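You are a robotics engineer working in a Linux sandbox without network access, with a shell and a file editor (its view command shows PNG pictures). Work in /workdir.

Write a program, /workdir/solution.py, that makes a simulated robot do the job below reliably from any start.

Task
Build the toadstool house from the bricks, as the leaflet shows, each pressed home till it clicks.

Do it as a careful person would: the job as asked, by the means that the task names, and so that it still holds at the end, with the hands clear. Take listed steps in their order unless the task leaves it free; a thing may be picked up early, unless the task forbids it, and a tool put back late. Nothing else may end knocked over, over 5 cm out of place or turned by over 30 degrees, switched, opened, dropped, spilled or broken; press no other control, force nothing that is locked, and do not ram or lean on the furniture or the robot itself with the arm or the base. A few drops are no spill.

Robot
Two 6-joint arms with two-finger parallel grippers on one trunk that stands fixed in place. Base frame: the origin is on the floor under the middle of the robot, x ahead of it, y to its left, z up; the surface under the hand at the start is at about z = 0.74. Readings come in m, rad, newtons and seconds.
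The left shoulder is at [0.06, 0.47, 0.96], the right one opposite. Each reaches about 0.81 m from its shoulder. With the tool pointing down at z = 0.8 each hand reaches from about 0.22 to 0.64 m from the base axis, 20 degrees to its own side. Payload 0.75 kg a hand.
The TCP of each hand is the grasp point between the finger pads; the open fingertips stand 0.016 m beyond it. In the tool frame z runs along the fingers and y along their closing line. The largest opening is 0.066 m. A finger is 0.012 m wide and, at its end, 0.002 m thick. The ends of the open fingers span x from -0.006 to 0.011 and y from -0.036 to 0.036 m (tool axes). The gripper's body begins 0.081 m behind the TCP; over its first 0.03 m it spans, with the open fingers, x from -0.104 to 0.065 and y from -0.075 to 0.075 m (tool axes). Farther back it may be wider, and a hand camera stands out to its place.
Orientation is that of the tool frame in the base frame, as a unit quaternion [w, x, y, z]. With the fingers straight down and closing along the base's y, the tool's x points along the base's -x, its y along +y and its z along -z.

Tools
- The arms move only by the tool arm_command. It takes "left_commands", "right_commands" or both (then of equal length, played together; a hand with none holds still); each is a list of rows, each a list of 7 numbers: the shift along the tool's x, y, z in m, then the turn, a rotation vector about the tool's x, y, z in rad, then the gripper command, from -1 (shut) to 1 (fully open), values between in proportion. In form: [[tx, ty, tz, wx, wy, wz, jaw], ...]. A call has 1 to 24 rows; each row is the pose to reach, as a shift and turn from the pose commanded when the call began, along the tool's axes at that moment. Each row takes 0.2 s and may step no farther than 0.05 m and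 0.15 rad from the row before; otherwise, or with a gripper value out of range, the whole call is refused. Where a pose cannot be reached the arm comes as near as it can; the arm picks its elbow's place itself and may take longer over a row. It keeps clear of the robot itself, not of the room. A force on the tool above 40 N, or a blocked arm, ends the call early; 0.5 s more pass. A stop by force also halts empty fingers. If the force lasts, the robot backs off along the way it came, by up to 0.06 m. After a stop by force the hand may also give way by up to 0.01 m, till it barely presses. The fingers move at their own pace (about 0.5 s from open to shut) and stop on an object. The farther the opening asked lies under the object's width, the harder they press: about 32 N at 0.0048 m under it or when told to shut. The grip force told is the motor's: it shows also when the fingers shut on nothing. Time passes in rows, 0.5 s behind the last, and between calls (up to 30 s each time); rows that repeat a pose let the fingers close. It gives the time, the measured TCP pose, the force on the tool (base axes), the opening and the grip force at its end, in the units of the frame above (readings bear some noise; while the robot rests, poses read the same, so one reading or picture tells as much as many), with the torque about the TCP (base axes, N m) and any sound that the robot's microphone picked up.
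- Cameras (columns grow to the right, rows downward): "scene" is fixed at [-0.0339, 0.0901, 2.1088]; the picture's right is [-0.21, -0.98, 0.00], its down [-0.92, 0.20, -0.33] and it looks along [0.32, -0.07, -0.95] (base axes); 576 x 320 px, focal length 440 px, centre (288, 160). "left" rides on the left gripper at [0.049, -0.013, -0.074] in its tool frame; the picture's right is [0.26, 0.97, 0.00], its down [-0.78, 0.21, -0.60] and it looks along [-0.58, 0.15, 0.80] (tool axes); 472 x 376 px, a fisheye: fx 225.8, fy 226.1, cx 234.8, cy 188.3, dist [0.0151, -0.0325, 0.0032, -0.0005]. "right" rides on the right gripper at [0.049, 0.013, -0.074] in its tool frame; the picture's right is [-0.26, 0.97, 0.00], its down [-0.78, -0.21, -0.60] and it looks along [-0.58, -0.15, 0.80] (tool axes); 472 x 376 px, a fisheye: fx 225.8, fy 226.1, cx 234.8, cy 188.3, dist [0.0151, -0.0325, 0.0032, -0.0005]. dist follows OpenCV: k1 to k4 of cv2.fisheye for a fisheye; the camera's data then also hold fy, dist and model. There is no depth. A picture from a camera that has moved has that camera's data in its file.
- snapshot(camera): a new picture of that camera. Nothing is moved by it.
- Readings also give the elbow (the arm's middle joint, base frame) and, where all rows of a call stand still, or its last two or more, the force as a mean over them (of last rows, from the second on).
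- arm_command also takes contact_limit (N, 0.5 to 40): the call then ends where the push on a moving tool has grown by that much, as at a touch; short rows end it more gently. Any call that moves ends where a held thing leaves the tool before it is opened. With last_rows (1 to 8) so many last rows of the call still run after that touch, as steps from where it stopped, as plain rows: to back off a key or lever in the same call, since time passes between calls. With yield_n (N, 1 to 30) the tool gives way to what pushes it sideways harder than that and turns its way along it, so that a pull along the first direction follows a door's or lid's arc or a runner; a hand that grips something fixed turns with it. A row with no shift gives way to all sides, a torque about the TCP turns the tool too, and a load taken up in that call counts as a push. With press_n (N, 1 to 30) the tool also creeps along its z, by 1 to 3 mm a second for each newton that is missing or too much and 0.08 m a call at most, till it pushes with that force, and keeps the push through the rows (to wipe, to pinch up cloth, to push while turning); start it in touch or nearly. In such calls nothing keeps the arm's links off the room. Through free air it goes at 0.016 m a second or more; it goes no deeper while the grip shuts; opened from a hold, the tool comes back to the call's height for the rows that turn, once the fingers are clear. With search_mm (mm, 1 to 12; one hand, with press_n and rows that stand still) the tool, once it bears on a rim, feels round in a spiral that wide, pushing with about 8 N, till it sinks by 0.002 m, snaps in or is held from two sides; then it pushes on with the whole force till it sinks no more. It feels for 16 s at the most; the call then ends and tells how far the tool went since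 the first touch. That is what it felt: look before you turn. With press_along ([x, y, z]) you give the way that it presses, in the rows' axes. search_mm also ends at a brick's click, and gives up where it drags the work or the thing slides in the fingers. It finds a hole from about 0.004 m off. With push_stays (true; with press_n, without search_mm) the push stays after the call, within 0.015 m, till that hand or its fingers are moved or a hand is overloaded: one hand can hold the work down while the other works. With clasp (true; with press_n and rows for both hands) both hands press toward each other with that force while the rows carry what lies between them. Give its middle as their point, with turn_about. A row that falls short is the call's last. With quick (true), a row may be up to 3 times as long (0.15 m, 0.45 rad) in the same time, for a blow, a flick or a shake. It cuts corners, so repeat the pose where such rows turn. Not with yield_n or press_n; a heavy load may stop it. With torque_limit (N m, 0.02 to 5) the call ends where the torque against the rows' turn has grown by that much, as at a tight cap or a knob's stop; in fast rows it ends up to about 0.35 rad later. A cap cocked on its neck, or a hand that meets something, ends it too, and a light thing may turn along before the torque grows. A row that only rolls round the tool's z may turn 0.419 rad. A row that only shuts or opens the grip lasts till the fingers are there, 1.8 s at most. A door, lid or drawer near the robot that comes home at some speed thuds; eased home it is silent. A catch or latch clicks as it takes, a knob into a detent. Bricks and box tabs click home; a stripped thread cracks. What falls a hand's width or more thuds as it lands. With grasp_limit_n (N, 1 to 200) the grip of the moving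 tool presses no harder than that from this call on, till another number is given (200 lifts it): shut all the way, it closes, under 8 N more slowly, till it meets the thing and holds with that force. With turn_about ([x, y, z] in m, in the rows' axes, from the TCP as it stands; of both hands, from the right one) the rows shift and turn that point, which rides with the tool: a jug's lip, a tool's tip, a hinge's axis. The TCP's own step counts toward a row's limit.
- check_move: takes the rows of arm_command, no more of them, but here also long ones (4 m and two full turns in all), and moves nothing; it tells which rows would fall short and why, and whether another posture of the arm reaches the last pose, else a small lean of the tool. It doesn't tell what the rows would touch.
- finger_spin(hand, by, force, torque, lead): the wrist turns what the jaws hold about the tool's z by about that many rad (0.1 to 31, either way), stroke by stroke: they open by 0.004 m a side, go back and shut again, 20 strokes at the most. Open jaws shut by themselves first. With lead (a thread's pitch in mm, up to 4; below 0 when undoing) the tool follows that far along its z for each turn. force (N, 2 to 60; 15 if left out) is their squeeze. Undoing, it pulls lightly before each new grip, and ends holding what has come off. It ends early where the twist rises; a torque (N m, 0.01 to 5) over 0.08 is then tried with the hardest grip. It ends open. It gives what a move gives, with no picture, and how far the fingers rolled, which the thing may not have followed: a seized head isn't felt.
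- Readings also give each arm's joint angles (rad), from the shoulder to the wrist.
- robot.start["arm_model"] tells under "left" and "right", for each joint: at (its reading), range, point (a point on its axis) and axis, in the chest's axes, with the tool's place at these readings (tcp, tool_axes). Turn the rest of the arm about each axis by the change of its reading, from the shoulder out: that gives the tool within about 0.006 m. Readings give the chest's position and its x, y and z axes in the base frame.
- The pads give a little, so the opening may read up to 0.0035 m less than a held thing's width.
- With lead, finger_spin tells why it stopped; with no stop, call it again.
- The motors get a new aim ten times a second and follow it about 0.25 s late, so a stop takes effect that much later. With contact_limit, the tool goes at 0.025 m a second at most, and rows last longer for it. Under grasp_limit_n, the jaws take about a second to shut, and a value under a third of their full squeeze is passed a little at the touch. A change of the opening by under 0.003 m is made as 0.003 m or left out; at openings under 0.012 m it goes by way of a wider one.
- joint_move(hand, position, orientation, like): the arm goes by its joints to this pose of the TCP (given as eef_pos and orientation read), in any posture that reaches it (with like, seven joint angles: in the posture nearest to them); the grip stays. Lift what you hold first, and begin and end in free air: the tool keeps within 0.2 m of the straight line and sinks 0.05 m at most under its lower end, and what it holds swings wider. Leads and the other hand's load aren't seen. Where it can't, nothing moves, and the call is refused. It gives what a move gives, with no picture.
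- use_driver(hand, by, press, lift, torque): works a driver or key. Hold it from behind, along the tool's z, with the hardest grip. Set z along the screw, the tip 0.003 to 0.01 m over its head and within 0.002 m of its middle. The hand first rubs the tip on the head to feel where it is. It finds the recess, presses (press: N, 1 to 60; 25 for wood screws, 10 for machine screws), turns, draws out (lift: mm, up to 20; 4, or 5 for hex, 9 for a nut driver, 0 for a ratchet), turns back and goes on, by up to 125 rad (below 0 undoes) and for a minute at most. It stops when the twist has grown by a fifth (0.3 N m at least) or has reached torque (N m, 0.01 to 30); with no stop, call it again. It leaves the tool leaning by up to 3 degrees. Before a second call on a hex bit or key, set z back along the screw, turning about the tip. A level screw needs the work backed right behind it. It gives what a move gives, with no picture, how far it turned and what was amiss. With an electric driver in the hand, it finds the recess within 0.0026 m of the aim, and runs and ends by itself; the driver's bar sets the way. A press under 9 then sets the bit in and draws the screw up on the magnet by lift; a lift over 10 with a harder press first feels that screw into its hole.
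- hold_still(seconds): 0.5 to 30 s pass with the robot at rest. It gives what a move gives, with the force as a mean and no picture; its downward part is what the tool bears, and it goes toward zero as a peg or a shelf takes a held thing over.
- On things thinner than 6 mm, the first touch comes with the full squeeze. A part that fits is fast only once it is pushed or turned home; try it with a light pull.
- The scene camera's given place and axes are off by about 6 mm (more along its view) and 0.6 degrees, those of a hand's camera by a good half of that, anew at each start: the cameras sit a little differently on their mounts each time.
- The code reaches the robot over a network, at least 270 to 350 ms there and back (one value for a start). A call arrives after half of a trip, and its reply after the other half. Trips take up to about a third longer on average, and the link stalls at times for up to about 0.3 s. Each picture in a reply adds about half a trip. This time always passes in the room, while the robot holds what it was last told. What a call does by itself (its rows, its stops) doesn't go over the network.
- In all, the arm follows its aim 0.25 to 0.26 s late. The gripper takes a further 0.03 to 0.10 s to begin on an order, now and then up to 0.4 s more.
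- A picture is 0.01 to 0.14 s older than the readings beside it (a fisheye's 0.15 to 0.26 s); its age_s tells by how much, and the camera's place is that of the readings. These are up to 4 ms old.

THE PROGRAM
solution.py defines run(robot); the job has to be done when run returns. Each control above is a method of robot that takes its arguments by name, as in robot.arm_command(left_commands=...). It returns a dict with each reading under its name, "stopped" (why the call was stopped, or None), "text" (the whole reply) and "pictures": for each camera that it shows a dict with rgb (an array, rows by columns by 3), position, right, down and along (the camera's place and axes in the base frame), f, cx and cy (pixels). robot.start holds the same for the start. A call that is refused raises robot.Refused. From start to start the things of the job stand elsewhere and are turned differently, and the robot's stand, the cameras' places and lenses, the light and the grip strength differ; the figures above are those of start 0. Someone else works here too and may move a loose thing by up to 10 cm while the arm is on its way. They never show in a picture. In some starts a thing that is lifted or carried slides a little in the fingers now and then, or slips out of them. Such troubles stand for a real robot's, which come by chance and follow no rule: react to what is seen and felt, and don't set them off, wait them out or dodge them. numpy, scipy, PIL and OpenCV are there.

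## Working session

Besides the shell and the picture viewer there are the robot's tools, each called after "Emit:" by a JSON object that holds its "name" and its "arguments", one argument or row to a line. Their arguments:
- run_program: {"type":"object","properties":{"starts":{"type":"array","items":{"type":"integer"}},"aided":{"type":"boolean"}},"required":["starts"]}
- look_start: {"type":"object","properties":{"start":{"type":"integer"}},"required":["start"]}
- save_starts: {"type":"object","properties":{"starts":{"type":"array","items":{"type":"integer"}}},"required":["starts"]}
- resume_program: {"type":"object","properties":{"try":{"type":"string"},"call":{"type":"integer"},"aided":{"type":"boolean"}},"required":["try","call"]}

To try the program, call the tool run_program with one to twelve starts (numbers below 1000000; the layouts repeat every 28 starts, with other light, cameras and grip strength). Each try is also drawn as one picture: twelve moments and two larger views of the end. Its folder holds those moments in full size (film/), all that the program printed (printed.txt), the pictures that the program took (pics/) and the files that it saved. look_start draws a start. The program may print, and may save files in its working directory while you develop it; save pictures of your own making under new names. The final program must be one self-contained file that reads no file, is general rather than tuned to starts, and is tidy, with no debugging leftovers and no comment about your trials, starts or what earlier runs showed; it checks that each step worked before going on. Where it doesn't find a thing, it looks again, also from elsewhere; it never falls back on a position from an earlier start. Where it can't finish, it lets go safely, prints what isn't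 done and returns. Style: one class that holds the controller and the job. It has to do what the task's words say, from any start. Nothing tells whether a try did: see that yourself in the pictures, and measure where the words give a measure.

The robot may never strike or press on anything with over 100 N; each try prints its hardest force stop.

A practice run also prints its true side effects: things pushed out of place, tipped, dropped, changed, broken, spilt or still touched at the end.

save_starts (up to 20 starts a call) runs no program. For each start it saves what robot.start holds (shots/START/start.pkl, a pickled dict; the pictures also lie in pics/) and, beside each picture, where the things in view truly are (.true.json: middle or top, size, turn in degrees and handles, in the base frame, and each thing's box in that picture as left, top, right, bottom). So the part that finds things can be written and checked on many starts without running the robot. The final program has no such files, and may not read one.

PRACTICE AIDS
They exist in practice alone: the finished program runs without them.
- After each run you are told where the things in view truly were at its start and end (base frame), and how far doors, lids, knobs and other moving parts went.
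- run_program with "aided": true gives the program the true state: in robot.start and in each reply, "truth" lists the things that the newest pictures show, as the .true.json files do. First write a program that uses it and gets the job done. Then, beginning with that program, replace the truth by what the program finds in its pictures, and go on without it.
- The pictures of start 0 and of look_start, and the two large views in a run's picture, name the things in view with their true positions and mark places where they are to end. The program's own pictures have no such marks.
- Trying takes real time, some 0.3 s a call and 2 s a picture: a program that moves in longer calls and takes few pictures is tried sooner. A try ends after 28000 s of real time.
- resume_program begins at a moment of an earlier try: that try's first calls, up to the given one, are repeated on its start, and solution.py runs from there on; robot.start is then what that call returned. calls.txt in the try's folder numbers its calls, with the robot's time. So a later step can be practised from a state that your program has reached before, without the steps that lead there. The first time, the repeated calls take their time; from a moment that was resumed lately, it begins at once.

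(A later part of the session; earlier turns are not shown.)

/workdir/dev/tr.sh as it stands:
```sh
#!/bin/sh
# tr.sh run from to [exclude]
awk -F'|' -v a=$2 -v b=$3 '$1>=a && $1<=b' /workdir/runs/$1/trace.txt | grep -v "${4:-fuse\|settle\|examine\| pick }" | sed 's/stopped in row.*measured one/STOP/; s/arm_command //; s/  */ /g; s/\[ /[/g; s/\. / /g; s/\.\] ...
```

Emit:
{"name": "run_program", "arguments": {
  "starts": [1,5,10,15,16,17,19,20,22,23,25,27]
}}

```text
start 1: the program ran to its end; ended at 174 s after 85 calls; force stops 0; side effects: toadstool is still touched; picture: runs/027_start1/film.png
truly, at the start (base frame, m): green base plate middle [0.379, -0.073, 0.745], turned -12.0 degrees; white two-by-two brick middle [0.449, -0.164, 0.752], turned -88.0 degrees; white two-by-two brick middle [0.359, -0.245, 0.752], turned 95.0 degrees; yellow two-by-two brick middle [0.62, 0.0, 0.752], turned -127.0 degrees; yellow two-by-two brick middle [0.444, 0.255, 0.752], turned -120.0 degrees; white two-by-six arch brick middle [0.504, -0.349, 0.752], turned -120.0 degrees; red two-by-four brick middle [0.459, 0.318, 0.752], turned 20.0 degrees; red two-by-four brick middle [0.58, -0.25, 0.752], turned 29.0 degrees; white two-by-two brick middle [0.525, -0.121, 0.752], turned -172.0 degrees; red two-by-two brick middle [0.484, 0.043, 0.752], turned -113.0 degrees; red two-by-two sloped brick middle [0.409, 0.092, 0.752], turned -48.0 degrees; red two-by-two sloped brick middle [0.349, -0.337, 0.752], turned -132.0 degrees; red two-by-two brick middle [0.285, 0.183, 0.752], turned 176.0 degrees; red two-by-two sloped brick middle [0.411, -0.246, 0.752], turned -78.0 degrees; white two-by-two sloped brick middle [0.541, 0.201, 0.752], turned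 -4.0 degrees; red two-by-four building plate middle [0.351, 0.325, 0.745], turned -105.0 degrees
truly, at the end (base frame, m): green base plate middle [0.417, -0.073, 0.745], turned -14.0 degrees; white two-by-two brick middle [0.449, -0.164, 0.752], turned -88.0 degrees; white two-by-two brick middle [0.359, -0.245, 0.752], turned 95.0 degrees; yellow two-by-two brick middle [0.299, 0.468, 0.978], turned -90.0 degrees; yellow two-by-two brick middle [0.444, 0.255, 0.752], turned -120.0 degrees; white two-by-six arch brick middle [0.504, -0.349, 0.752], turned -120.0 degrees; red two-by-four brick middle [0.459, 0.318, 0.752], turned 20.0 degrees; red two-by-four brick middle [0.58, -0.25, 0.752], turned 29.0 degrees; white two-by-two brick middle [0.525, -0.121, 0.752], turned -172.0 degrees; red two-by-two brick middle [0.484, 0.043, 0.752], turned -113.0 degrees; red two-by-two sloped brick middle [0.409, 0.092, 0.752], turned -48.0 degrees; red two-by-two sloped brick middle [0.349, -0.337, 0.752], turned -132.0 degrees; red two-by-two brick middle [0.285, 0.183, 0.752], turned 176.0 degrees; red two-by-two sloped brick middle [0.411, -0.246, 0.752], turned -78.0 degrees; white two-by-two sloped brick middle [0.541, 0.201, 0.752], turned -4.0 degrees; red two-by-four building plate middle [0.351, 0.325, 0.745], turned -105.0 degrees
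With 0 of 17 bricks built in: the brick doesn't get down to the table
With 0 of 17 bricks built in: the brick doesn't get down to the table
With 0 of 17 bricks built in: the brick doesn't get down to the table
With 0 of 17 bricks built in: the brick doesn't get down to the table
With 0 of 17 bricks built in: the brick doesn't get down to the table
With 0 of 17 bricks built in: the brick doesn't get down to the table
With 0 of 17 bricks built in: the brick doesn't get down to the table
Not built in: white 2x2, white 2x2, yellow 2x2, yellow 2x2, white arch, red 2x4, red 2x4, white 2x2, red 2x2, red slope, red slope, red 2x2, red slope, white slope, red flat, orange round, blue round

start 5: the program ran to its end; ended at 1004 s after 565 calls; force stops 0; side effects: none; picture: runs/027_start5/film.png
truly, at the start (base frame, m): green base plate middle [0.414, 0.056, 0.745], turned 41.0 degrees; white two-by-two brick middle [0.582, -0.02, 0.752], turned -149.0 degrees; white two-by-two brick middle [0.335, -0.27, 0.752], turned -53.0 degrees; yellow two-by-two brick middle [0.332, -0.113, 0.752], turned -6.0 degrees; yellow two-by-two brick middle [0.557, 0.415, 0.752], turned -90.0 degrees; white two-by-six arch brick middle [0.45, -0.19, 0.752], turned -141.0 degrees; red two-by-four brick middle [0.53, 0.303, 0.752], turned -36.0 degrees; red two-by-four brick middle [0.578, 0.047, 0.752], turned 5.0 degrees; white two-by-two brick middle [0.452, -0.334, 0.752], turned -38.0 degrees; red two-by-two brick middle [0.286, 0.243, 0.752], turned -166.0 degrees; red two-by-two sloped brick middle [0.327, 0.398, 0.752], turned -125.0 degrees; red two-by-two sloped brick middle [0.377, -0.367, 0.752], turned 114.0 degrees; red two-by-two brick middle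 [0.348, 0.222, 0.752], turned -78.0 degrees; red two-by-two sloped brick middle [0.453, -0.27, 0.752], turned -72.0 degrees; white two-by-two sloped brick middle [0.555, 0.127, 0.752], turned 140.0 degrees; red two-by-four building plate middle [0.432, 0.184, 0.745], turned 69.0 degrees
truly, at the end (base frame, m): green base plate middle [0.401, 0.077, 0.745], turned 35.0 degrees; white two-by-two brick middle [0.436, 0.082, 0.758], turned 35.0 degrees; white two-by-two brick middle [0.384, 0.046, 0.758], turned -145.0 degrees; yellow two-by-two brick middle [0.384, 0.046, 0.777], turned -145.0 degrees; yellow two-by-two brick middle [0.436, 0.083, 0.777], turned -55.0 degrees; white two-by-six arch brick middle [0.41, 0.064, 0.797], turned -145.0 degrees; red two-by-four brick middle [0.383, 0.046, 0.816], turned -145.0 degrees; red two-by-four brick middle [0.436, 0.083, 0.816], turned 35.0 degrees; white two-by-two brick middle [0.423, 0.074, 0.835], turned 35.0 degrees; red two-by-two brick middle [0.41, 0.065, 0.854], turned 125.0 degrees; red two-by-two sloped brick middle [0.449, 0.092, 0.835], turned 35.0 degrees; red two-by-two sloped brick middle [0.436, 0.083, 0.854], turned 35.0 degrees; red two-by-two brick middle [0.397, 0.055, 0.835], turned -145.0 degrees; red two-by-two sloped brick middle [0.37, 0.037, 0.835], turned -145.0 degrees; white two-by-two sloped brick middle [0.383, 0.046, 0.854], turned -145.0 degrees; red two-by-four building plate middle [0.41, 0.065, 0.867], turned 35.0 degrees
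The house is built.

start 10: the program ran to its end; ended at 1196 s after 722 calls; force stops 8, the hardest at 54 N; side effects: toadstool is still touched; toadstool is still touched; toadstool is still touched; picture: runs/027_start10/film.png
truly, at the start (base frame, m): green base plate middle [0.397, 0.103, 0.745], turned 3.0 degrees; white two-by-two brick middle [0.646, -0.212, 0.752], turned 168.0 degrees; white two-by-two brick middle [0.344, -0.332, 0.752], turned 134.0 degrees; yellow two-by-two brick middle [0.27, -0.061, 0.752], turned 42.0 degrees; yellow two-by-two brick middle [0.343, 0.197, 0.752], turned -40.0 degrees; white two-by-six arch brick middle [0.36, -0.065, 0.752], turned 26.0 degrees; red two-by-four brick middle [0.448, -0.123, 0.752], turned -101.0 degrees; red two-by-four brick middle [0.531, -0.006, 0.752], turned 152.0 degrees; white two-by-two brick middle [0.323, -0.135, 0.752], turned 177.0 degrees; red two-by-two brick middle [0.536, 0.173, 0.752], turned 21.0 degrees; red two-by-two sloped brick middle [0.409, 0.311, 0.752], turned 44.0 degrees; red two-by-two sloped brick middle [0.286, -0.202, 0.752], turned 175.0 degrees; red two-by-two brick middle [0.452, 0.194, 0.752], turned -143.0 degrees; red two-by-two sloped brick middle [0.466, -0.244, 0.752], turned -33.0 degrees; white two-by-two sloped brick middle [0.407, 0.42, 0.752], turned -165.0 degrees; red two-by-four building plate middle [0.505, 0.277, 0.745], turned 163.0 degrees
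truly, at the end (base frame, m): green base plate middle [0.284, 0.453, 0.946], turned 179.0 degrees; yellow two-by-two brick middle [0.254, 0.469, 0.979], turned 179.0 degrees; white two-by-six arch brick middle [0.286, 0.468, 0.997], turned 179.0 degrees; red two-by-four brick middle [0.255, 0.469, 1.017], turned -1.0 degrees; white two-by-two brick middle [0.253, 0.469, 0.96], turned 89.0 degrees; red two-by-two sloped brick middle [0.24, 0.469, 1.037], turned 179.0 degrees; red two-by-two sloped brick middle [0.256, 0.469, 1.056], turned 179.0 degrees; red two-by-four building plate middle [0.289, 0.468, 1.067], turned 179.0 degrees; orange round brick middle [0.338, 0.277, 0.752], turned -124.0 degrees; blue round brick middle [0.301, 0.003, 0.752], turned 145.0 degrees
With 4 of 17 bricks built in: the brick has shifted in the fingers
While pressing: the left arm was stopped: stopped in row 3 (left hand): the force on the tool passed its limit at 40 N (the readings are from after the stop); the commanded pose is now the measured one
While pressing: the left arm was stopped: stopped in row 3 (left hand): the force on the tool passed its limit at 40 N (the readings are from after the stop); the commanded pose is now the measured one
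With 14 of 17 bricks built in: the brick has shifted in the fingers
With 14 of 17 bricks built in: the left arm was stopped: stopped in row 6 (left hand): the force on the tool passed its limit at 42 N (the readings are from after the stop); the commanded pose is now the measured one
With 14 of 17 bricks built in: the left arm was stopped: stopped in row 5 (left hand): the force on the tool passed its limit at 52 N (the readings are from after the stop); the commanded pose is now the measured one
With 14 of 17 bricks built in: the left arm was stopped: stopped in row 5 (left hand): the force on the tool passed its limit at 51 N (the readings are from after the stop); the commanded pose is now the measured one
With 14 of 17 bricks built in: the left arm was stopped: stopped in row 5 (left hand): the force on the tool passed its limit at 49 N (the readings are from after the stop); the commanded pose is now the measured one
With 14 of 17 bricks built in: the left arm was stopped: stopped in row 5 (left hand): the force on the tool passed its limit at 48 N (the readings are from after the stop); the commanded pose is now the measured one
With 14 of 17 bricks built in: the left arm was stopped: stopped in row 5 (left hand): the force on the tool passed its limit at 54 N (the readings are from after the stop); the commanded pose is now the measured one
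Not built in: red flat, orange round, blue round

start 15: the program ran to its end; ended at 1372 s after 793 calls; force stops 2, the hardest at 41 N; side effects: none; picture: runs/027_start15/film.png
truly, at the start (base frame, m): green base plate middle [0.494, 0.017, 0.745], turned -143.0 degrees; white two-by-two brick middle [0.458, -0.365, 0.752], turned -174.0 degrees; white two-by-two brick middle [0.537, -0.186, 0.752], turned 55.0 degrees; yellow two-by-two brick middle [0.433, -0.098, 0.752], turned -44.0 degrees; yellow two-by-two brick middle [0.492, 0.251, 0.752], turned 77.0 degrees; white two-by-six arch brick middle [0.365, -0.182, 0.752], turned 81.0 degrees; red two-by-four brick middle [0.321, 0.081, 0.752], turned 55.0 degrees; red two-by-four brick middle [0.295, -0.296, 0.752], turned 87.0 degrees; white two-by-two brick middle [0.597, -0.246, 0.752], turned -34.0 degrees; red two-by-two brick middle [0.539, 0.359, 0.752], turned -101.0 degrees; red two-by-two sloped brick middle [0.324, 0.324, 0.752], turned -124.0 degrees; red two-by-two sloped brick middle [0.566, -0.125, 0.752], turned 84.0 degrees; red two-by-two brick middle [0.31, -0.061, 0.752], turned -16.0 degrees; red two-by-two sloped brick middle [0.29, -0.141, 0.752], turned 11.0 degrees; white two-by-two sloped brick middle [0.474, 0.467, 0.752], turned 115.0 degrees; red two-by-four building plate middle [0.446, 0.166, 0.745], turned -24.0 degrees
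truly, at the end (base frame, m): green base plate middle [0.436, 0.132, 0.745], turned -135.0 degrees; white two-by-two brick middle [0.457, 0.133, 0.835], turned -45.0 degrees; white two-by-two brick middle [0.47, 0.143, 0.758], turned 135.0 degrees; yellow two-by-two brick middle [0.424, 0.098, 0.778], turned -135.0 degrees; yellow two-by-two brick middle [0.47, 0.143, 0.778], turned 135.0 degrees; white two-by-six arch brick middle [0.447, 0.121, 0.797], turned 45.0 degrees; red two-by-four brick middle [0.469, 0.144, 0.816], turned -135.0 degrees; red two-by-four brick middle [0.424, 0.099, 0.816], turned 45.0 degrees; white two-by-two brick middle [0.424, 0.098, 0.758], turned 45.0 degrees; red two-by-two brick middle [0.446, 0.122, 0.854], turned 135.0 degrees; red two-by-two sloped brick middle [0.48, 0.155, 0.835], turned 45.0 degrees; red two-by-two sloped brick middle [0.468, 0.145, 0.854], turned 45.0 degrees; red two-by-two brick middle [0.435, 0.11, 0.835], turned -45.0 degrees; red two-by-two sloped brick middle [0.412, 0.088, 0.835], turned -135.0 degrees; white two-by-two sloped brick middle [0.423, 0.1, 0.854], turned -135.0 degrees; red two-by-four building plate middle [0.445, 0.122, 0.867], turned -135.0 degrees
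While pressing: the left arm was stopped: stopped in row 3 (left hand): the force on the tool passed its limit at 41 N (the readings are from after the stop); the commanded pose is now the measured one
While pressing: the left arm was stopped: stopped in row 3 (left hand): the force on the tool passed its limit at 40 N (the readings are from after the stop); the commanded pose is now the measured one
The house stands, but not every brick was heard to click home.

start 16: the program ran to its end; ended at 1228 s after 574 calls; force stops 1, the hardest at 41 N; side effects: none; picture: runs/027_start16/film.png
truly, at the start (base frame, m): green base plate middle [0.321, -0.119, 0.745], turned -150.0 degrees; white two-by-two brick middle [0.517, 0.005, 0.752], turned 138.0 degrees; white two-by-two brick middle [0.457, -0.309, 0.752], turned 129.0 degrees; yellow two-by-two brick middle [0.419, -0.387, 0.752], turned -39.0 degrees; yellow two-by-two brick middle [0.526, 0.114, 0.752], turned 133.0 degrees; white two-by-six arch brick middle [0.398, 0.056, 0.752], turned 71.0 degrees; red two-by-four brick middle [0.43, 0.397, 0.752], turned -115.0 degrees; red two-by-four brick middle [0.452, -0.164, 0.752], turned -4.0 degrees; white two-by-two brick middle [0.526, -0.136, 0.752], turned 120.0 degrees; red two-by-two brick middle [0.419, 0.296, 0.752], turned 35.0 degrees; red two-by-two sloped brick middle [0.491, 0.216, 0.752], turned 135.0 degrees; red two-by-two sloped brick middle [0.322, -0.381, 0.752], turned -142.0 degrees; red two-by-two brick middle [0.35, 0.223, 0.752], turned -38.0 degrees; red two-by-two sloped brick middle [0.467, -0.066, 0.752], turned -77.0 degrees; white two-by-two sloped brick middle [0.271, 0.129, 0.752], turned -104.0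 degrees; red two-by-four building plate middle [0.272, 0.328, 0.745], turned 166.0 degrees
truly, at the end (base frame, m): green base plate middle [0.308, 0.26, 0.752], turned -38.0 degrees; yellow two-by-two brick middle [0.346, 0.251, 0.78], turned -38.0 degrees; yellow two-by-two brick middle [0.295, 0.29, 0.787], turned -37.0 degrees; white two-by-six arch brick middle [0.322, 0.27, 0.803], turned 143.0 degrees; red two-by-four brick middle [0.43, 0.397, 0.752], turned -115.0 degrees; red two-by-four brick middle [0.452, -0.164, 0.752], turned -4.0 degrees; red two-by-two brick middle [0.419, 0.296, 0.752], turned 35.0 degrees; red two-by-two sloped brick middle [0.491, 0.216, 0.752], turned 135.0 degrees; red two-by-two sloped brick middle [0.322, -0.381, 0.752], turned -142.0 degrees; red two-by-two brick middle [0.397, 0.245, 0.752], turned -37.0 degrees; red two-by-two sloped brick middle [0.467, -0.066, 0.752], turned -77.0 degrees; white two-by-two sloped brick middle [0.271, 0.129, 0.752], turned -104.0 degrees; red two-by-four building plate middle [0.272, 0.328, 0.745], turned 166.0 degrees; orange round brick middle [0.339, 0.431, 0.752], turned 139.0 degrees; blue round brick middle [0.422, 0.192, 0.752], turned -67.0 degrees
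With 4 of 17 bricks built in: the house isn't where it was
solution.py:343: RuntimeWarning: Mean of empty slice.
  score = (lookup(grain, project(view, points + moves[:, None])) * doubled).sum(2).mean(1)
  ret = um.true_divide(
With 4 of 17 bricks built in: the left arm was stopped: stopped in row 6 (left hand): the force on the tool passed its limit at 41 N (the readings are from after the stop); the commanded pose is now the measured one
With 4 of 17 bricks built in: the base plate isn't found
With 4 of 17 bricks built in: the base plate isn't found
With 4 of 17 bricks built in: the base plate isn't found
With 4 of 17 bricks built in: the base plate isn't found
Not built in: white arch, red 2x4, red 2x4, white 2x2, red 2x2, red slope, red slope, red 2x2, red slope, white slope, red flat, orange round, blue round

start 17: the program ran to its end; ended at 1111 s after 623 calls; force stops 0; side effects: none; picture: runs/027_start17/film.png
truly, at the start (base frame, m): green base plate middle [0.511, -0.018, 0.745], turned 43.0 degrees; white two-by-two brick middle [0.308, -0.291, 0.752], turned 106.0 degrees; white two-by-two brick middle [0.603, -0.137, 0.752], turned -76.0 degrees; yellow two-by-two brick middle [0.377, -0.136, 0.752], turned -88.0 degrees; yellow two-by-two brick middle [0.523, 0.208, 0.752], turned 118.0 degrees; white two-by-six arch brick middle [0.507, -0.326, 0.752], turned -50.0 degrees; red two-by-four brick middle [0.324, 0.457, 0.752], turned 12.0 degrees; red two-by-four brick middle [0.409, -0.207, 0.752], turned -42.0 degrees; white two-by-two brick middle [0.372, 0.203, 0.752], turned 167.0 degrees; red two-by-two brick middle [0.373, 0.136, 0.752], turned -163.0 degrees; red two-by-two sloped brick middle [0.531, 0.429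, 0.752], turned 143.0 degrees; red two-by-two sloped brick middle [0.343, -0.029, 0.752], turned -39.0 degrees; red two-by-two brick middle [0.453, 0.169, 0.752], turned 27.0 degrees; red two-by-two sloped brick middle [0.343, -0.37, 0.752], turned 165.0 degrees; white two-by-two sloped brick middle [0.379, 0.065, 0.752], turned 114.0 degrees; red two-by-four building plate middle [0.412, 0.301, 0.745], turned 127.0 degrees
truly, at the end (base frame, m): green base plate middle [0.391, 0.077, 0.745], turned 37.0 degrees; white two-by-two brick middle [0.413, 0.074, 0.835], turned -143.0 degrees; white two-by-two brick middle [0.375, 0.045, 0.758], turned -143.0 degrees; yellow two-by-two brick middle [0.375, 0.045, 0.777], turned -143.0 degrees; yellow two-by-two brick middle [0.426, 0.084, 0.777], turned -143.0 degrees; white two-by-six arch brick middle [0.4, 0.064, 0.797], turned 37.0 degrees; red two-by-four brick middle [0.426, 0.084, 0.816], turned 37.0 degrees; red two-by-four brick middle [0.375, 0.045, 0.816], turned 37.0 degrees; white two-by-two brick middle [0.426, 0.084, 0.758], turned -143.0 degrees; red two-by-two brick middle [0.387, 0.055, 0.835], turned 127.0 degrees; red two-by-two sloped brick middle [0.362, 0.036, 0.835], turned -143.0 degrees; red two-by-two sloped brick middle [0.438, 0.094, 0.835], turned 37.0 degrees; red two-by-two brick middle [0.4, 0.065, 0.854], turned -53.0 degrees; red two-by-two sloped brick middle [0.425, 0.084, 0.854], turned 37.0 degrees; white two-by-two sloped brick middle [0.375, 0.045, 0.854], turned -143.0 degrees; red two-by-four building plate middle [0.4, 0.065, 0.867], turned 37.0 degrees
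The house is built.

start 19: the program ran to its end; ended at 1056 s after 574 calls; force stops 0; side effects: none; picture: runs/027_start19/film.png
truly, at the start (base frame, m): green base plate middle [0.437, -0.057, 0.745], turned -164.0 degrees; white two-by-two brick middle [0.394, -0.275, 0.752], turned -91.0 degrees; white two-by-two brick middle [0.553, 0.034, 0.752], turned -5.0 degrees; yellow two-by-two brick middle [0.428, -0.162, 0.752], turned -6.0 degrees; yellow two-by-two brick middle [0.324, -0.002, 0.752], turned 48.0 degrees; white two-by-six arch brick middle [0.48, -0.379, 0.752], turned 54.0 degrees; red two-by-four brick middle [0.429, 0.235, 0.752], turned -32.0 degrees; red two-by-four brick middle [0.534, -0.163, 0.752], turned 21.0 degrees; white two-by-two brick middle [0.521, 0.136, 0.752], turned -147.0 degrees; red two-by-two brick middle [0.519, 0.363, 0.752], turned -140.0 degrees; red two-by-two sloped brick middle [0.403, 0.046, 0.752], turned 174.0 degrees; red two-by-two sloped brick middle [0.487, -0.28, 0.752], turned 102.0 degrees; red two-by-two brick middle [0.434, 0.109, 0.752], turned -147.0 degrees; red two-by-two sloped brick middle [0.608, -0.196, 0.752], turned -102.0 degrees; white two-by-two sloped brick middle [0.456, 0.307, 0.752], turned -137.0 degrees; red two-by-four building plate middle [0.629, 0.214, 0.745], turned 109.0 degrees
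truly, at the end (base frame, m): green base plate middle [0.417, 0.133, 0.745], turned -124.0 degrees; white two-by-two brick middle [0.439, 0.137, 0.835], turned 56.0 degrees; white two-by-two brick middle [0.412, 0.097, 0.758], turned -124.0 degrees; yellow two-by-two brick middle [0.412, 0.097, 0.777], turned -124.0 degrees; yellow two-by-two brick middle [0.448, 0.15, 0.777], turned 146.0 degrees; white two-by-six arch brick middle [0.43, 0.124, 0.797], turned 56.0 degrees; red two-by-four brick middle [0.448, 0.15, 0.816], turned 56.0 degrees; red two-by-four brick middle [0.412, 0.097, 0.816], turned 56.0 degrees; white two-by-two brick middle [0.448, 0.15, 0.758], turned -124.0 degrees; red two-by-two brick middle [0.43, 0.124, 0.854], turned 146.0 degrees; red two-by-two sloped brick middle [0.457, 0.163, 0.835], turned 56.0 degrees; red two-by-two sloped brick middle [0.448, 0.15, 0.854], turned 56.0 degrees; red two-by-two brick middle [0.421, 0.11, 0.835], turned 146.0 degrees; red two-by-two sloped brick middle [0.403, 0.084, 0.835], turned -124.0 degrees; white two-by-two sloped brick middle [0.412, 0.097, 0.854], turned -124.0 degrees; red two-by-four building plate middle [0.43, 0.124, 0.867], turned 56.0 degrees
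The house is built.

start 20: the program ran to its end; ended at 1174 s after 675 calls; force stops 0; side effects: none; picture: runs/027_start20/film.png
truly, at the start (base frame, m): green base plate middle [0.396, 0.28, 0.745], turned -108.0 degrees; white two-by-two brick middle [0.465, 0.029, 0.752], turned -79.0 degrees; white two-by-two brick middle [0.383, -0.072, 0.752], turned -105.0 degrees; yellow two-by-two brick middle [0.477, -0.187, 0.752], turned 145.0 degrees; yellow two-by-two brick middle [0.345, 0.122, 0.752], turned -60.0 degrees; white two-by-six arch brick middle [0.59, -0.211, 0.752], turned -113.0 degrees; red two-by-four brick middle [0.558, 0.07, 0.752], turned -170.0 degrees; red two-by-four brick middle [0.639, -0.315, 0.752], turned 120.0 degrees; white two-by-two brick middle [0.43, -0.321, 0.752], turned 87.0 degrees; red two-by-two brick middle [0.539, 0.325, 0.752], turned 63.0 degrees; red two-by-two sloped brick middle [0.378, -0.003, 0.752], turned 10.0 degrees; red two-by-two sloped brick middle [0.345, -0.286, 0.752], turned 103.0 degrees; red two-by-two brick middle [0.364, 0.447, 0.752], turned 10.0 degrees; red two-by-two sloped brick middle [0.532, -0.112, 0.752], turned -82.0 degrees; white two-by-two sloped brick middle [0.271, 0.417, 0.752], turned 111.0 degrees; red two-by-four building plate middle [0.448, 0.429, 0.745], turned -23.0 degrees
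truly, at the end (base frame, m): green base plate middle [0.376, 0.283, 0.745], turned -106.0 degrees; white two-by-two brick middle [0.382, 0.247, 0.758], turned -106.0 degrees; white two-by-two brick middle [0.4, 0.309, 0.758], turned -16.0 degrees; yellow two-by-two brick middle [0.382, 0.247, 0.777], turned 74.0 degrees; yellow two-by-two brick middle [0.4, 0.309, 0.777], turned 74.0 degrees; white two-by-six arch brick middle [0.391, 0.278, 0.796], turned -106.0 degrees; red two-by-four brick middle [0.4, 0.309, 0.816], turned -106.0 degrees; red two-by-four brick middle [0.382, 0.247, 0.816], turned -106.0 degrees; white two-by-two brick middle [0.395, 0.294, 0.835], turned -106.0 degrees; red two-by-two brick middle [0.387, 0.263, 0.835], turned -106.0 degrees; red two-by-two sloped brick middle [0.404, 0.324, 0.835], turned 74.0 degrees; red two-by-two sloped brick middle [0.4, 0.309, 0.854], turned 74.0 degrees; red two-by-two brick middle [0.391, 0.278, 0.854], turned -106.0 degrees; red two-by-two sloped brick middle [0.378, 0.232, 0.835], turned -106.0 degrees; white two-by-two sloped brick middle [0.382, 0.247, 0.854], turned -106.0 degrees; red two-by-four building plate middle [0.391, 0.278, 0.867], turned -106.0 degrees
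The house is built.

start 22: the program ran to its end; ended at 1020 s after 544 calls; force stops 0; side effects: none; picture: runs/027_start22/film.png
truly, at the start (base frame, m): green base plate middle [0.518, 0.038, 0.745], turned -31.0 degrees; white two-by-two brick middle [0.375, 0.091, 0.752], turned -82.0 degrees; white two-by-two brick middle [0.602, -0.076, 0.752], turned 110.0 degrees; yellow two-by-two brick middle [0.411, -0.19, 0.752], turned -106.0 degrees; yellow two-by-two brick middle [0.373, 0.199, 0.752], turned 55.0 degrees; white two-by-six arch brick middle [0.412, -0.398, 0.752], turned -122.0 degrees; red two-by-four brick middle [0.481, -0.128, 0.752], turned -33.0 degrees; red two-by-four brick middle [0.499, 0.185, 0.752], turned 168.0 degrees; white two-by-two brick middle [0.305, -0.113, 0.752], turned -85.0 degrees; red two-by-two brick middle [0.454, 0.277, 0.752], turned 64.0 degrees; red two-by-two sloped brick middle [0.316, 0.103, 0.752], turned -180.0 degrees; red two-by-two sloped brick middle [0.502, -0.214, 0.752], turned 51.0 degrees; red two-by-two brick middle [0.295, 0.172, 0.752], turned 175.0 degrees; red two-by-two sloped brick middle [0.525, -0.318, 0.752], turned 160.0 degrees; white two-by-two sloped brick middle [0.645, 0.334, 0.752], turned 149.0 degrees; red two-by-four building plate middle [0.357, 0.314, 0.745], turned -20.0 degrees
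truly, at the end (base frame, m): green base plate middle [0.435, 0.171, 0.745], turned 23.0 degrees; white two-by-two brick middle [0.471, 0.168, 0.758], turned -67.0 degrees; white two-by-two brick middle [0.456, 0.163, 0.835], turned -157.0 degrees; yellow two-by-two brick middle [0.412, 0.144, 0.777], turned 113.0 degrees; yellow two-by-two brick middle [0.471, 0.168, 0.777], turned 113.0 degrees; white two-by-six arch brick middle [0.441, 0.156, 0.797], turned -157.0 degrees; red two-by-four brick middle [0.412, 0.144, 0.816], turned 23.0 degrees; red two-by-four brick middle [0.471, 0.169, 0.816], turned -157.0 degrees; white two-by-two brick middle [0.412, 0.144, 0.758], turned 113.0 degrees; red two-by-two brick middle [0.427, 0.15, 0.835], turned -67.0 degrees; red two-by-two sloped brick middle [0.486, 0.175, 0.835], turned 23.0 degrees; red two-by-two sloped brick middle [0.397, 0.138, 0.835], turned -157.0 degrees; red two-by-two brick middle [0.441, 0.157, 0.854], turned 113.0 degrees; red two-by-two sloped brick middle [0.471, 0.169, 0.854], turned 23.0 degrees; white two-by-two sloped brick middle [0.412, 0.144, 0.854], turned -157.0 degrees; red two-by-four building plate middle [0.441, 0.157, 0.867], turned -157.0 degrees
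The house is built.

start 23: the program ran to its end; ended at 984 s after 566 calls; force stops 0; side effects: none; picture: runs/027_start23/film.png
truly, at the start (base frame, m): green base plate middle [0.505, -0.055, 0.745], turned 10.0 degrees; white two-by-two brick middle [0.299, 0.144, 0.752], turned 13.0 degrees; white two-by-two brick middle [0.331, -0.116, 0.752], turned 66.0 degrees; yellow two-by-two brick middle [0.351, 0.089, 0.752], turned -98.0 degrees; yellow two-by-two brick middle [0.309, 0.217, 0.752], turned 14.0 degrees; white two-by-six arch brick middle [0.402, -0.323, 0.752], turned -46.0 degrees; red two-by-four brick middle [0.343, 0.434, 0.752], turned -87.0 degrees; red two-by-four brick middle [0.564, 0.179, 0.752], turned 84.0 degrees; white two-by-two brick middle [0.39, -0.09, 0.752], turned 72.0 degrees; red two-by-two brick middle [0.507, 0.397, 0.752], turned 62.0 degrees; red two-by-two sloped brick middle [0.461, 0.139, 0.752], turned 163.0 degrees; red two-by-two sloped brick middle [0.277, 0.034, 0.752], turned 106.0 degrees; red two-by-two brick middle [0.572, 0.271, 0.752], turned 144.0 degrees; red two-by-two sloped brick middle [0.547, -0.195, 0.752], turned 31.0 degrees; white two-by-two sloped brick middle [0.464, 0.533, 0.752], turned 63.0 degrees; red two-by-four building plate middle [0.473, 0.33, 0.745], turned -165.0 degrees
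truly, at the end (base frame, m): green base plate middle [0.428, 0.147, 0.745], turned 33.0 degrees; white two-by-two brick middle [0.463, 0.151, 0.758], turned 123.0 degrees; white two-by-two brick middle [0.45, 0.142, 0.835], turned 123.0 degrees; yellow two-by-two brick middle [0.463, 0.151, 0.777], turned -57.0 degrees; yellow two-by-two brick middle [0.409, 0.116, 0.777], turned -57.0 degrees; white two-by-six arch brick middle [0.436, 0.133, 0.796], turned 33.0 degrees; red two-by-four brick middle [0.409, 0.116, 0.816], turned -147.0 degrees; red two-by-four brick middle [0.463, 0.151, 0.816], turned -147.0 degrees; white two-by-two brick middle [0.409, 0.116, 0.758], turned -57.0 degrees; red two-by-two brick middle [0.436, 0.133, 0.854], turned -57.0 degrees; red two-by-two sloped brick middle [0.477, 0.159, 0.835], turned 33.0 degrees; red two-by-two sloped brick middle [0.396, 0.108, 0.835], turned -147.0 degrees; red two-by-two brick middle [0.423, 0.125, 0.835], turned 33.0 degrees; red two-by-two sloped brick middle [0.463, 0.151, 0.854], turned 33.0 degrees; white two-by-two sloped brick middle [0.409, 0.116, 0.854], turned -147.0 degrees; red two-by-four building plate middle [0.436, 0.133, 0.867], turned 33.0 degrees
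The house is built.

start 25: the program ran to its end; ended at 1075 s after 603 calls; force stops 0; side effects: none; picture: runs/027_start25/film.png
truly, at the start (base frame, m): green base plate middle [0.524, -0.068, 0.745], turned 1.0 degrees; white two-by-two brick middle [0.472, 0.083, 0.752], turned -156.0 degrees; white two-by-two brick middle [0.39, -0.125, 0.752], turned -28.0 degrees; yellow two-by-two brick middle [0.339, -0.301, 0.752], turned 59.0 degrees; yellow two-by-two brick middle [0.344, 0.157, 0.752], turned 89.0 degrees; white two-by-six arch brick middle [0.642, -0.244, 0.752], turned 57.0 degrees; red two-by-four brick middle [0.301, 0.082, 0.752], turned -81.0 degrees; red two-by-four brick middle [0.511, -0.346, 0.752], turned 3.0 degrees; white two-by-two brick middle [0.431, -0.257, 0.752], turned 139.0 degrees; red two-by-two brick middle [0.532, 0.339, 0.752], turned -137.0 degrees; red two-by-two sloped brick middle [0.489, 0.154, 0.752], turned 162.0 degrees; red two-by-two sloped brick middle [0.363, -0.051, 0.752], turned 46.0 degrees; red two-by-two brick middle [0.374, 0.251, 0.752], turned -160.0 degrees; red two-by-two sloped brick middle [0.356, -0.208, 0.752], turned -177.0 degrees; white two-by-two sloped brick middle [0.559, 0.225, 0.752], turned -113.0 degrees; red two-by-four building plate middle [0.336, 0.388, 0.745], turned 114.0 degrees
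truly, at the end (base frame, m): green base plate middle [0.482, -0.209, 0.745], turned -40.0 degrees; yellow two-by-two brick middle [0.468, -0.177, 0.777], turned 140.0 degrees; white two-by-six arch brick middle [0.492, -0.197, 0.796], turned -40.0 degrees; red two-by-four brick middle [0.468, -0.177, 0.816], turned 140.0 degrees; white two-by-two brick middle [0.468, -0.177, 0.758], turned -130.0 degrees; red two-by-two sloped brick middle [0.468, -0.177, 0.854], turned 140.0 degrees; red two-by-two sloped brick middle [0.456, -0.167, 0.835], turned 140.0 degrees; red two-by-four building plate middle [0.492, -0.197, 0.867], turned -40.0 degrees; orange round brick middle [0.425, -0.203, 0.758], turned -130.0 degrees
The house is built.

start 27: the program ran to its end; ended at 1006 s after 563 calls; force stops 0; side effects: none; picture: runs/027_start27/film.png
truly, at the start (base frame, m): green base plate middle [0.385, -0.056, 0.745], turned 83.0 degrees; white two-by-two brick middle [0.276, -0.172, 0.752], turned 179.0 degrees; yellow two-by-two brick middle [0.28, 0.122, 0.752], turned -161.0 degrees; yellow two-by-two brick middle [0.395, 0.234, 0.752], turned -137.0 degrees; white two-by-six arch brick middle [0.376, -0.188, 0.752], turned -40.0 degrees; red two-by-four brick middle [0.314, 0.409, 0.752], turned 16.0 degrees; red two-by-four brick middle [0.506, -0.339, 0.752], turned 57.0 degrees; white two-by-two brick middle [0.451, 0.108, 0.752], turned -8.0 degrees; red two-by-two brick middle [0.338, 0.344, 0.752], turned -47.0 degrees; red two-by-two sloped brick middle [0.314, 0.221, 0.752], turned -18.0 degrees; red two-by-two sloped brick middle [0.305, -0.342, 0.752], turned 90.0 degrees; red two-by-two brick middle [0.451,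 0.317, 0.752], turned 85.0 degrees; red two-by-two sloped brick middle [0.288, -0.026, 0.752], turned 113.0 degrees; white two-by-two sloped brick middle [0.533, 0.452, 0.752], turned 34.0 degrees; red two-by-four building plate middle [0.537, 0.307, 0.745], turned 83.0 degrees; orange round brick middle [0.39, 0.149, 0.752], turned 166.0 degrees
truly, at the end (base frame, m): green base plate middle [0.388, 0.054, 0.745], turned 47.0 degrees; white two-by-two brick middle [0.41, 0.056, 0.835], turned 137.0 degrees; white two-by-two brick middle [0.378, 0.02, 0.758], turned 137.0 degrees; yellow two-by-two brick middle [0.421, 0.067, 0.777], turned -43.0 degrees; yellow two-by-two brick middle [0.378, 0.02, 0.777], turned 137.0 degrees; white two-by-six arch brick middle [0.399, 0.044, 0.797], turned 47.0 degrees; red two-by-four brick middle [0.421, 0.067, 0.816], turned 47.0 degrees; red two-by-four brick middle [0.377, 0.021, 0.816], turned 47.0 degrees; white two-by-two brick middle [0.422, 0.067, 0.758], turned 47.0 degrees; red two-by-two brick middle [0.399, 0.044, 0.854], turned -134.0 degrees; red two-by-two sloped brick middle [0.366, 0.009, 0.835], turned -133.0 degrees; red two-by-two sloped brick middle [0.421, 0.067, 0.854], turned 47.0 degrees; red two-by-two brick middle [0.388, 0.032, 0.835], turned -43.0 degrees; red two-by-two sloped brick middle [0.432, 0.079, 0.835], turned 47.0 degrees; white two-by-two sloped brick middle [0.377, 0.021, 0.854], turned -133.0 degrees; red two-by-four building plate middle [0.399, 0.044, 0.867], turned 46.0 degrees
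The house is built.
```

```bash
cd /workdir; W=220 dev/tr.sh 027_start1 10 90 'settle|fuse|examine' | head -50
```

```text
10| mount [-0.9 4.3 -0 -0 0 0 ]
10| STEP 1 white 2x2 11.1 clicks 0 
15| examine green [366.8 -67.9] [('base', 1045, 0.79, 1.0)]
15| fuse green base [-0 -0.2 1.8 1.5 3.1 -0 ] chi 3.9 match 0.79 col 1.00 n 1194
15| examine white [454.4 -163.7] [('2x2', 190, 0.78, 0.85), ('slope', 147, 0.69, 0.87)]
15| fuse white 2x2 [-0 -0 -2.7 0.5 -0.2 0 ] chi 0.4 match 0.78 col 0.85 n 173
15| examine red [414.2 -239.9] [('slope', 158, 0.68, 0.98), ('2x2', 104, 0.45, 0.88)]
15| fuse red slope [-0 -0 -2.1 0.6 0.7 0 ] chi 0.3 match 0.68 col 0.98 n 144
17| examine white [532.9 -125.8] [('2x2', 188, 0.75, 0.93), ('slope', 160, 0.73, 0.93)]
17| fuse white 2x2 [0 0 -0.5 -0 -0.2 -0 ] chi 0.0 match 0.75 col 0.93 n 158
17| examine red [584.6 -253.1] [('2x4', 262, 0.69, 1.0), ('flat', 213, 0.58, 0.84), ('2x2', 142, 0.58, 0.71), ('slope', 111, 0.55, 0.71)]
17| fuse red 2x4 [0 0 -4.3 1 -0.2 0 ] chi 1.7 match 0.69 col 1.00 n 286
17| examine red [486.1 35.3] [('2x2', 178, 0.79, 1.0), ('2x4', 170, 0.76, 0.96), ('slope', 150, 0.69, 0.97), ('flat', 93, 0.37, 0.88)]
17| fuse red 2x2 [0 0 -0.1 0.2 -0 -0 ] chi 0.0 match 0.79 col 1.00 n 121
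19| fuse red 2x4 [1.2 -1.9 -4.4 -1.2 -3.7 0.3] chi 8.7 match 0.79 col 0.98 n 293
19| fuse white 2x2 [-1 0.5 3.7 0.8 -0.4 -0.7] chi 4.1 match 0.82 col 0.72 n 174
19| examine white [508.4 -357 ] [('arch', 312, 0.72, 0.91), ('2x2', 156, 0.68, 0.68), ('slope', 123, 0.68, 0.63)]
19| fuse white arch [-0 -0 0 -0.2 -0.3 -0 ] chi 0.0 match 0.72 col 0.91 n 344
21| examine white [505.9 -358.1] [('arch', 335, 0.74, 0.9), ('2x2', 123, 0.59, 0.49), ('slope', 78, 0.45, 0.51)]
21| fuse white arch [0 0 -1.9 -0.2 -0.1 0 ] chi 1.0 match 0.74 col 0.90 n 367
21| fuse red slope [-1 0.6 -2.9 -0.8 0.7 0.2] chi 0.9 match 0.83 col 1.00 n 140
21| fuse white 2x2 [-0.2 1.9 -1.1 0.8 -0.2 -0.3] chi 0.5 match 0.80 col 0.74 n 154
23| fuse red slope [0.4 -0.1 -2.8 -0.3 0.2 -0.2] chi 0.4 match 0.73 col 0.99 n 127
23| examine white [362 -250] [('2x2', 199, 0.88, 0.9), ('slope', 162, 0.81, 0.9)]
23| fuse white 2x2 [0 -0 0.1 -0.3 0 0 ] chi 0.0 match 0.88 col 0.90 n 144
23| examine red [352 -342.9] [('slope', 165, 0.73, 1.0), ('2x2', 121, 0.51, 0.96)]
23| fuse red slope [-0 -0 -1.8 0.1 0 0 ] chi 0.2 match 0.73 col 1.00 n 137
25| examine red [350.1 -343.2] [('slope', 162, 0.7, 1.0), ('2x2', 119, 0.5, 1.0), ('flat', 8, 0.28, 0.61), ('2x4', -21, 0.23, 0.59)]
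25| fuse red slope [0 0 -1.9 0.4 0.2 0 ] chi 0.3 match 0.70 col 1.00 n 139
27| examine yellow [618 -16.2] [('2x2', 138, 0.7, 0.47)]
27| fuse yellow 2x2 [0 0 0.1 -0 0 0 ] chi 0.0 match 0.70 col 0.47 n 167
27| examine blue [606.6 82.8] [('round', 132, 0.62, 0.95)]
27| fuse blue round [0 0 -0.3 0.2 -0.1 0 ] chi 0.0 match 0.62 col 0.95 n 77
30| examine blue [609.6 84.5] [('round', 167, 0.63, 0.98)]
30| fuse blue round [-0 -0 0.1 -0.7 -0.1 0 ] chi 0.0 match 0.63 col 0.98 n 126
32| examine red [490.5 35.7] [('2x2', 192, 0.71, 1.0), ('slope', 144, 0.59, 0.98), ('2x4', 139, 0.57, 0.79), ('flat', 45, 0.29, 0.74)]
32| fuse red 2x2 [0 -0 0.3 -0.5 -0.7 -0 ] chi 0.1 match 0.71 col 1.00 n 169
32| examine orange [476 179] [('round', 184, 0.76, 1.0)]
32| fuse orange round [-0 -0 -0.9 -0.5 0.1 0 ] chi 0.0 match 0.76 col 1.00 n 124
32| examine white [542 196] [('slope', 136, 0.62, 0.87), ('2x2', 95, 0.45, 0.87)]
32| fuse white slope [0 0 0.1 -0.3 -0.6 -0 ] chi 0.1 match 0.62 col 0.87 n 132
32| examine red [478.9 316.6] [('2x2', 151, 0.79, 1.0), ('slope', 145, 0.69, 1.0)]
32| examine red [409.9 86.1] [('slope', 161, 0.71, 1.0), ('2x2', 108, 0.47, 0.98)]
32| fuse red slope [-0 0 -1.1 -0.4 -0.3 0 ] chi 0.0 match 0.71 col 1.00 n 129
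34| fuse orange round [2.1 1 -0.8 -0.5 -0.5 0.6] chi 0.5 match 0.62 col 1.00 n 125
34| fuse white slope [0.8 0.3 0.1 -0.7 -0.9 1.5] chi 0.7 match 0.62 col 0.76 n 144
34| examine yellow [441.7 252.5] [('2x2', 204, 0.81, 0.99)]
34| fuse yellow 2x2 [-0 -0 -1.8 -0.2 -0.4 -0 ] chi 0.2 match 0.81 col 0.99 n 157
34| examine red [455.9 318.3] [('2x4', 275, 0.73, 1.0), ('flat', 266, 0.73, 1.0), ('2x2', 159, 0.62, 0.81), ('slope', 132, 0.61, 0.83)]
34| fuse red 2x4 [-0 0 -1.8 -0.5 -0 0 ] chi 0.4 match 0.73 col 1.00 n 292
```

```bash
cd /workdir; grep -n "STEP\|MISHAP\|LIFTED\|AGAIN\|SITE\|CLIPPED" runs/027_start16/trace.txt | cut -c1-220 | head -30; echo; grep -n "STEP\|MISHAP\|LIFTED\|AGAIN\|SITE\|CLIPPED" runs/027_start10/trace.txt | cut -c1-160 | head -40
```

```text
3:10| STEP 1 white 2x2 11.3 clicks 0 
66:40| SITE left [ 324.4 -120.   740. ] [ 0.  0. 29.] [400.  60. 740.] [  -0.    -0.  -140.3] 13.5 False
81:56| SITE left [ 323.  -119.4  740. ] [ 0.  0. 29.] [400.  60. 740.] [  -0.    -0.  -140.3] 11.7 False
120:97| STEP 2 white 2x2 197.7 clicks 1 
149:131| STEP 3 yellow 2x2 264.7 clicks 2 
169:153| STEP 4 yellow 2x2 299.2 clicks 3 
197:186| STEP 5 white arch 363.6 clicks 4 
225:213| MISHAP the house isn't where it was 
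325:293| MISHAP the left arm was stopped: stopped in row 6 (left hand): the force on the tool passed its limit at 41 N (the readings are from after the stop); the commanded pose is now the measured one 
382:362| MISHAP the base plate isn't found 
459:433| MISHAP the base plate isn't found 
514:500| MISHAP the base plate isn't found 
591:571| MISHAP the base plate isn't found 

3:10| STEP 1 white 2x2 10.4 clicks 0 
70:38| SITE left [398.4 104.6 740. ] [0.  0.  3.8] [398.4 104.6 740. ] [  -0.    -0.  -176.2] 9.5 True
137:116| STEP 2 white 2x2 203.8 clicks 1 
170:156| STEP 3 yellow 2x2 275.8 clicks 2 
195:177| STEP 4 yellow 2x2 308.1 clicks 3 
230:213| STEP 5 white arch 357.1 clicks 4 
247:236| MISHAP the brick has shifted in the fingers 
269:266| STEP 6 red 2x4 457.5 clicks 5 
288:288| STEP 7 red 2x4 493.6 clicks 6 
370:377| STEP 8 white 2x2 619.7 clicks 7 
392:412| STEP 9 red 2x2 687.1 clicks 8 
476:498| STEP 10 red slope 804.4 clicks 9 
498:522| STEP 11 red slope 846.2 clicks 10 
560:591| STEP 12 red 2x2 953.7 clicks 11 
578:611| STEP 13 red slope 990.0 clicks 12 
603:646| STEP 14 white slope 1061.5 clicks 13 
622:667| STEP 15 red flat 1098.9 clicks 14 
657:701| MISHAP the brick has shifted in the fingers 
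659:706| MISHAP the left arm was stopped: stopped in row 6 (left hand): the force on the tool passed its limit at 42 N (the readings are from after the stop); t
661:709| MISHAP the left arm was stopped: stopped in row 5 (left hand): the force on the tool passed its limit at 52 N (the readings are from after the stop); t
663:712| MISHAP the left arm was stopped: stopped in row 5 (left hand): the force on the tool passed its limit at 51 N (the readings are from after the stop); t
665:715| MISHAP the left arm was stopped: stopped in row 5 (left hand): the force on the tool passed its limit at 49 N (the readings are from after the stop); t
667:718| MISHAP the left arm was stopped: stopped in row 5 (left hand): the force on the tool passed its limit at 48 N (the readings are from after the stop); t
670:721| MISHAP the left arm was stopped: stopped in row 5 (left hand): the force on the tool passed its limit at 54 N (the readings are from after the stop); t
```

```bash
cd /workdir; W=220 dev/tr.sh 027_start1 40 90 'settle|fuse|examine' | tail -n +1 | grep -v "fuse\|examine" | head -40; echo ------; W=200 dev/tr.sh 027_start16 186 216 | grep -v settle | head -40; echo -----;  W=200 dev/tr.sh 027_start10 667 706 | grep -v settle| head -40
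```

```text
40| SITE right [383.5 -78.3 740 ] [0 0 -13.2] [420 -80 740] [0 0 -14.1] 14.4 False
44| touch 0.04809644256269407 [0.2 -0.1 2.7 0 -0.1 0.4] [-6.1, -7.1, 11.0]
45| slid [-3.7 3.6 2.5 0.3 0.3 0.7] [-6.4, -4.6, 9.5]
48| after [-3 4.9 0 0 0 0.4]
48| BRING yellow 2x2 [621.3 -3 ] left 0.85 0.45 [300 16] 1.37
53| pick 2x2 0.056 [0.1 0.4 1 0.2 -0.2 0.2]
53| pick 2x2 0.056 [0.1 0.4 1 0.2 -0.2 0.2]
54| gripped 30.8
58| put [2.7 -4.1 6.4 -0.3 -0.6 0.4]
59| put [2.9 -4.3 6.4 -0.5 -0.6 0.4]
59| MISHAP the brick doesn't get down to the table 
62| put [0.8 -2.1 6.2 -0.5 -0.3 -0.1]
63| put [0.9 -2.3 6.2 -0.5 -0.3 0 ]
63| MISHAP the brick doesn't get down to the table 
66| put [2.6 -2.4 6.5 -0.5 -0.4 0.5]
67| put [2.8 -2.4 6.5 -0.6 -0.3 0.5]
67| MISHAP the brick doesn't get down to the table 
70| put [1.9 -1.6 6 -0.5 -0.3 0.1]
71| put [1.9 -1.5 6 -0 -0.3 -0.1]
71| MISHAP the brick doesn't get down to the table 
74| put [2.4 -2.9 6.5 -0.5 -0.6 0.2]
75| put [2.4 -3.1 6.4 -0.6 -0.5 0.3]
75| MISHAP the brick doesn't get down to the table 
78| put [0.5 -2.1 6.2 -0.4 -0.4 -0 ]
79| put [0.5 -2.2 6.1 -0.5 -0.4 -0.1]
79| MISHAP the brick doesn't get down to the table 
79| FINAL False 0 
82| put [4.6 -1.2 6.2 -0.3 -0.6 0.6]
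83| put [4.2 -1.6 6.2 -0.5 -0.6 0.3]
83| MISHAP the brick doesn't get down to the table 
------
186| seat [0 0 0.3 -0 0 -0 ] match 0.75 col 0.99 n 173
186| STEP 5 white arch 363.6 clicks 4 
191| gripped 30.4
195| held [0.2 -0 -0.3 -0 0 -0.1] match 0.65 0.66 0.65 tilted by [0.1 0 0 0.1 -0.3 0.1]
197| held [0 -0 0 -0 0 -0] match 0.66 0.64 0.66 tilted by [0.1 -0 0 -0 -0.4 0.1]
199| TRY 7 [1.6 6.9 48.3 4.3 1.1 -0.7] [-5.5, 8.0, 9.5]
200| press 13 [-5.8 2.8 28.1 4.2 1 2.2] [7.6, -7.2, 16.0]
201| press 19 [-8.4 2.6 25.7 4.6 1.1 2.4] [3.6, -3.9, 21.8]
202| press 25 [-9.4 4.2 23.8 5.5 1.1 1.5] [6.5, -6.9, 29.7]
203| press 27 [-10.4 6.9 16.1 7 1 1.6] [6.0, -6.8, 31.3]
204| press 29 [-10.3 5.9 15.9 6.9 1 1.6] [7.4, -7.0, 30.9]
205| press 31 [-10.3 5.9 15.9 6.9 1 1.6] [4.2, -3.6, 30.8]
206| press 33 [-10.4 5.2 15.1 6.6 -1.1 2 ] [3.6, -2.0, 33.3]
208| held [-0.5 -0.2 -1.7 0.9 -2.4 -0.1] match 0.38 0.47 0.70 tilted by [0 0 0 0 0 0]
208| sunk [0.1 -0.3 2.5 -1.3 1.8 0.1]
210| held [0 0 0 0 -0 0] match 0.72 0.72 0.72 tilted by [0 0 0 0.1 0 -0 ]
213| held [0 -0 0 0 -0 0] match 0.69 0.68 0.69 tilted by [0 0.1 0.1 0.2 0 -0.1]
213| untracked green base [395.9 56 ] match 0.22 col 0.41 n 614
213| MISHAP the house isn't where it was 
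-----
667| seat [0 0 0.4 -0 0 -0 ] match 0.73 col 0.89 n 112
667| STEP 15 red flat 1098.9 clicks 14 
673| gripped 31.0
678| held [0.3 0.1 0.2 -0 0 0.1] match 0.69 0.70 0.71 tilted by [-0 -0 -0.1 0 0.1 -0 ]
680| held [0 0 0 0 0 -0] match 0.67 0.66 0.66 tilted by [0.1 0 -0.1 0.1 -0.5 0 ]
684| TRY 7 [0.1 6.5 34.8 1.8 2.3 2.1] [0.7, -0.7, 9.6]
685| press 13 [-0.5 7.6 27.4 1.8 3.1 1.4] [6.8, -7.2, 19.6]
686| press 19 [0.2 6.9 16.4 3.3 4.5 1.7] [6.2, -6.5, 21.5]
687| press 25 [6.2 3.3 -3.2 1.7 2.7 1.3] [5.4, -6.4, 24.4]
688| press 30 [26.8 -13 -74.2 -3.7 -2.5 0.9] [5.3, -4.5, 24.3]
690| held [2 0.1 -10.2 -0.1 -0.4 -0.2] match 0.18 0.24 0.72 tilted by [0 0 0 0 0 0]
690| sunk [-0.3 0 2.6 0.4 0.6 0.2]
692| held [0 0 -0 -0 0 -0] match 0.72 0.72 0.73 tilted by [0 0 -0 -0 -0.1 0 ]
693| TRY 7 [4.3 11.9 15.3 -5.4 -9 1.8] [2.4, -1.5, 12.6]
694| press 13 [5.5 12.7 13.6 -2.6 -5.9 1.4] [4.9, -6.0, 20.1]
695| press 19 [6 11.8 12.7 -3 -5.8 1.2] [1.1, -1.7, 21.1]
696| press 25 [7.7 10.8 12.2 -3.6 -6.2 1.1] [2.3, -2.5, 23.8]
697| press 31 [15.9 6.4 -20.9 -6.2 -9.5 1 ] [6.4, -6.9, 25.8]
699| held [0.5 -0.1 -3.8 -0 0 0 ] match 0.17 0.68 0.71 tilted by [0.1 -0.1 0.1 -0.4 -0.5 0.1]
699| sunk [-0.5 0 1.8 0.7 1 0.2]
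701| held [-0 0 -0 -0 0 0] match 0.68 0.68 0.69 tilted by [0.1 -0 0.1 -0.4 -0.5 -0 ]
701| MISHAP the brick has shifted in the fingers 
705| ** STOP None
706| MISHAP the left arm was stopped: STOP 
```

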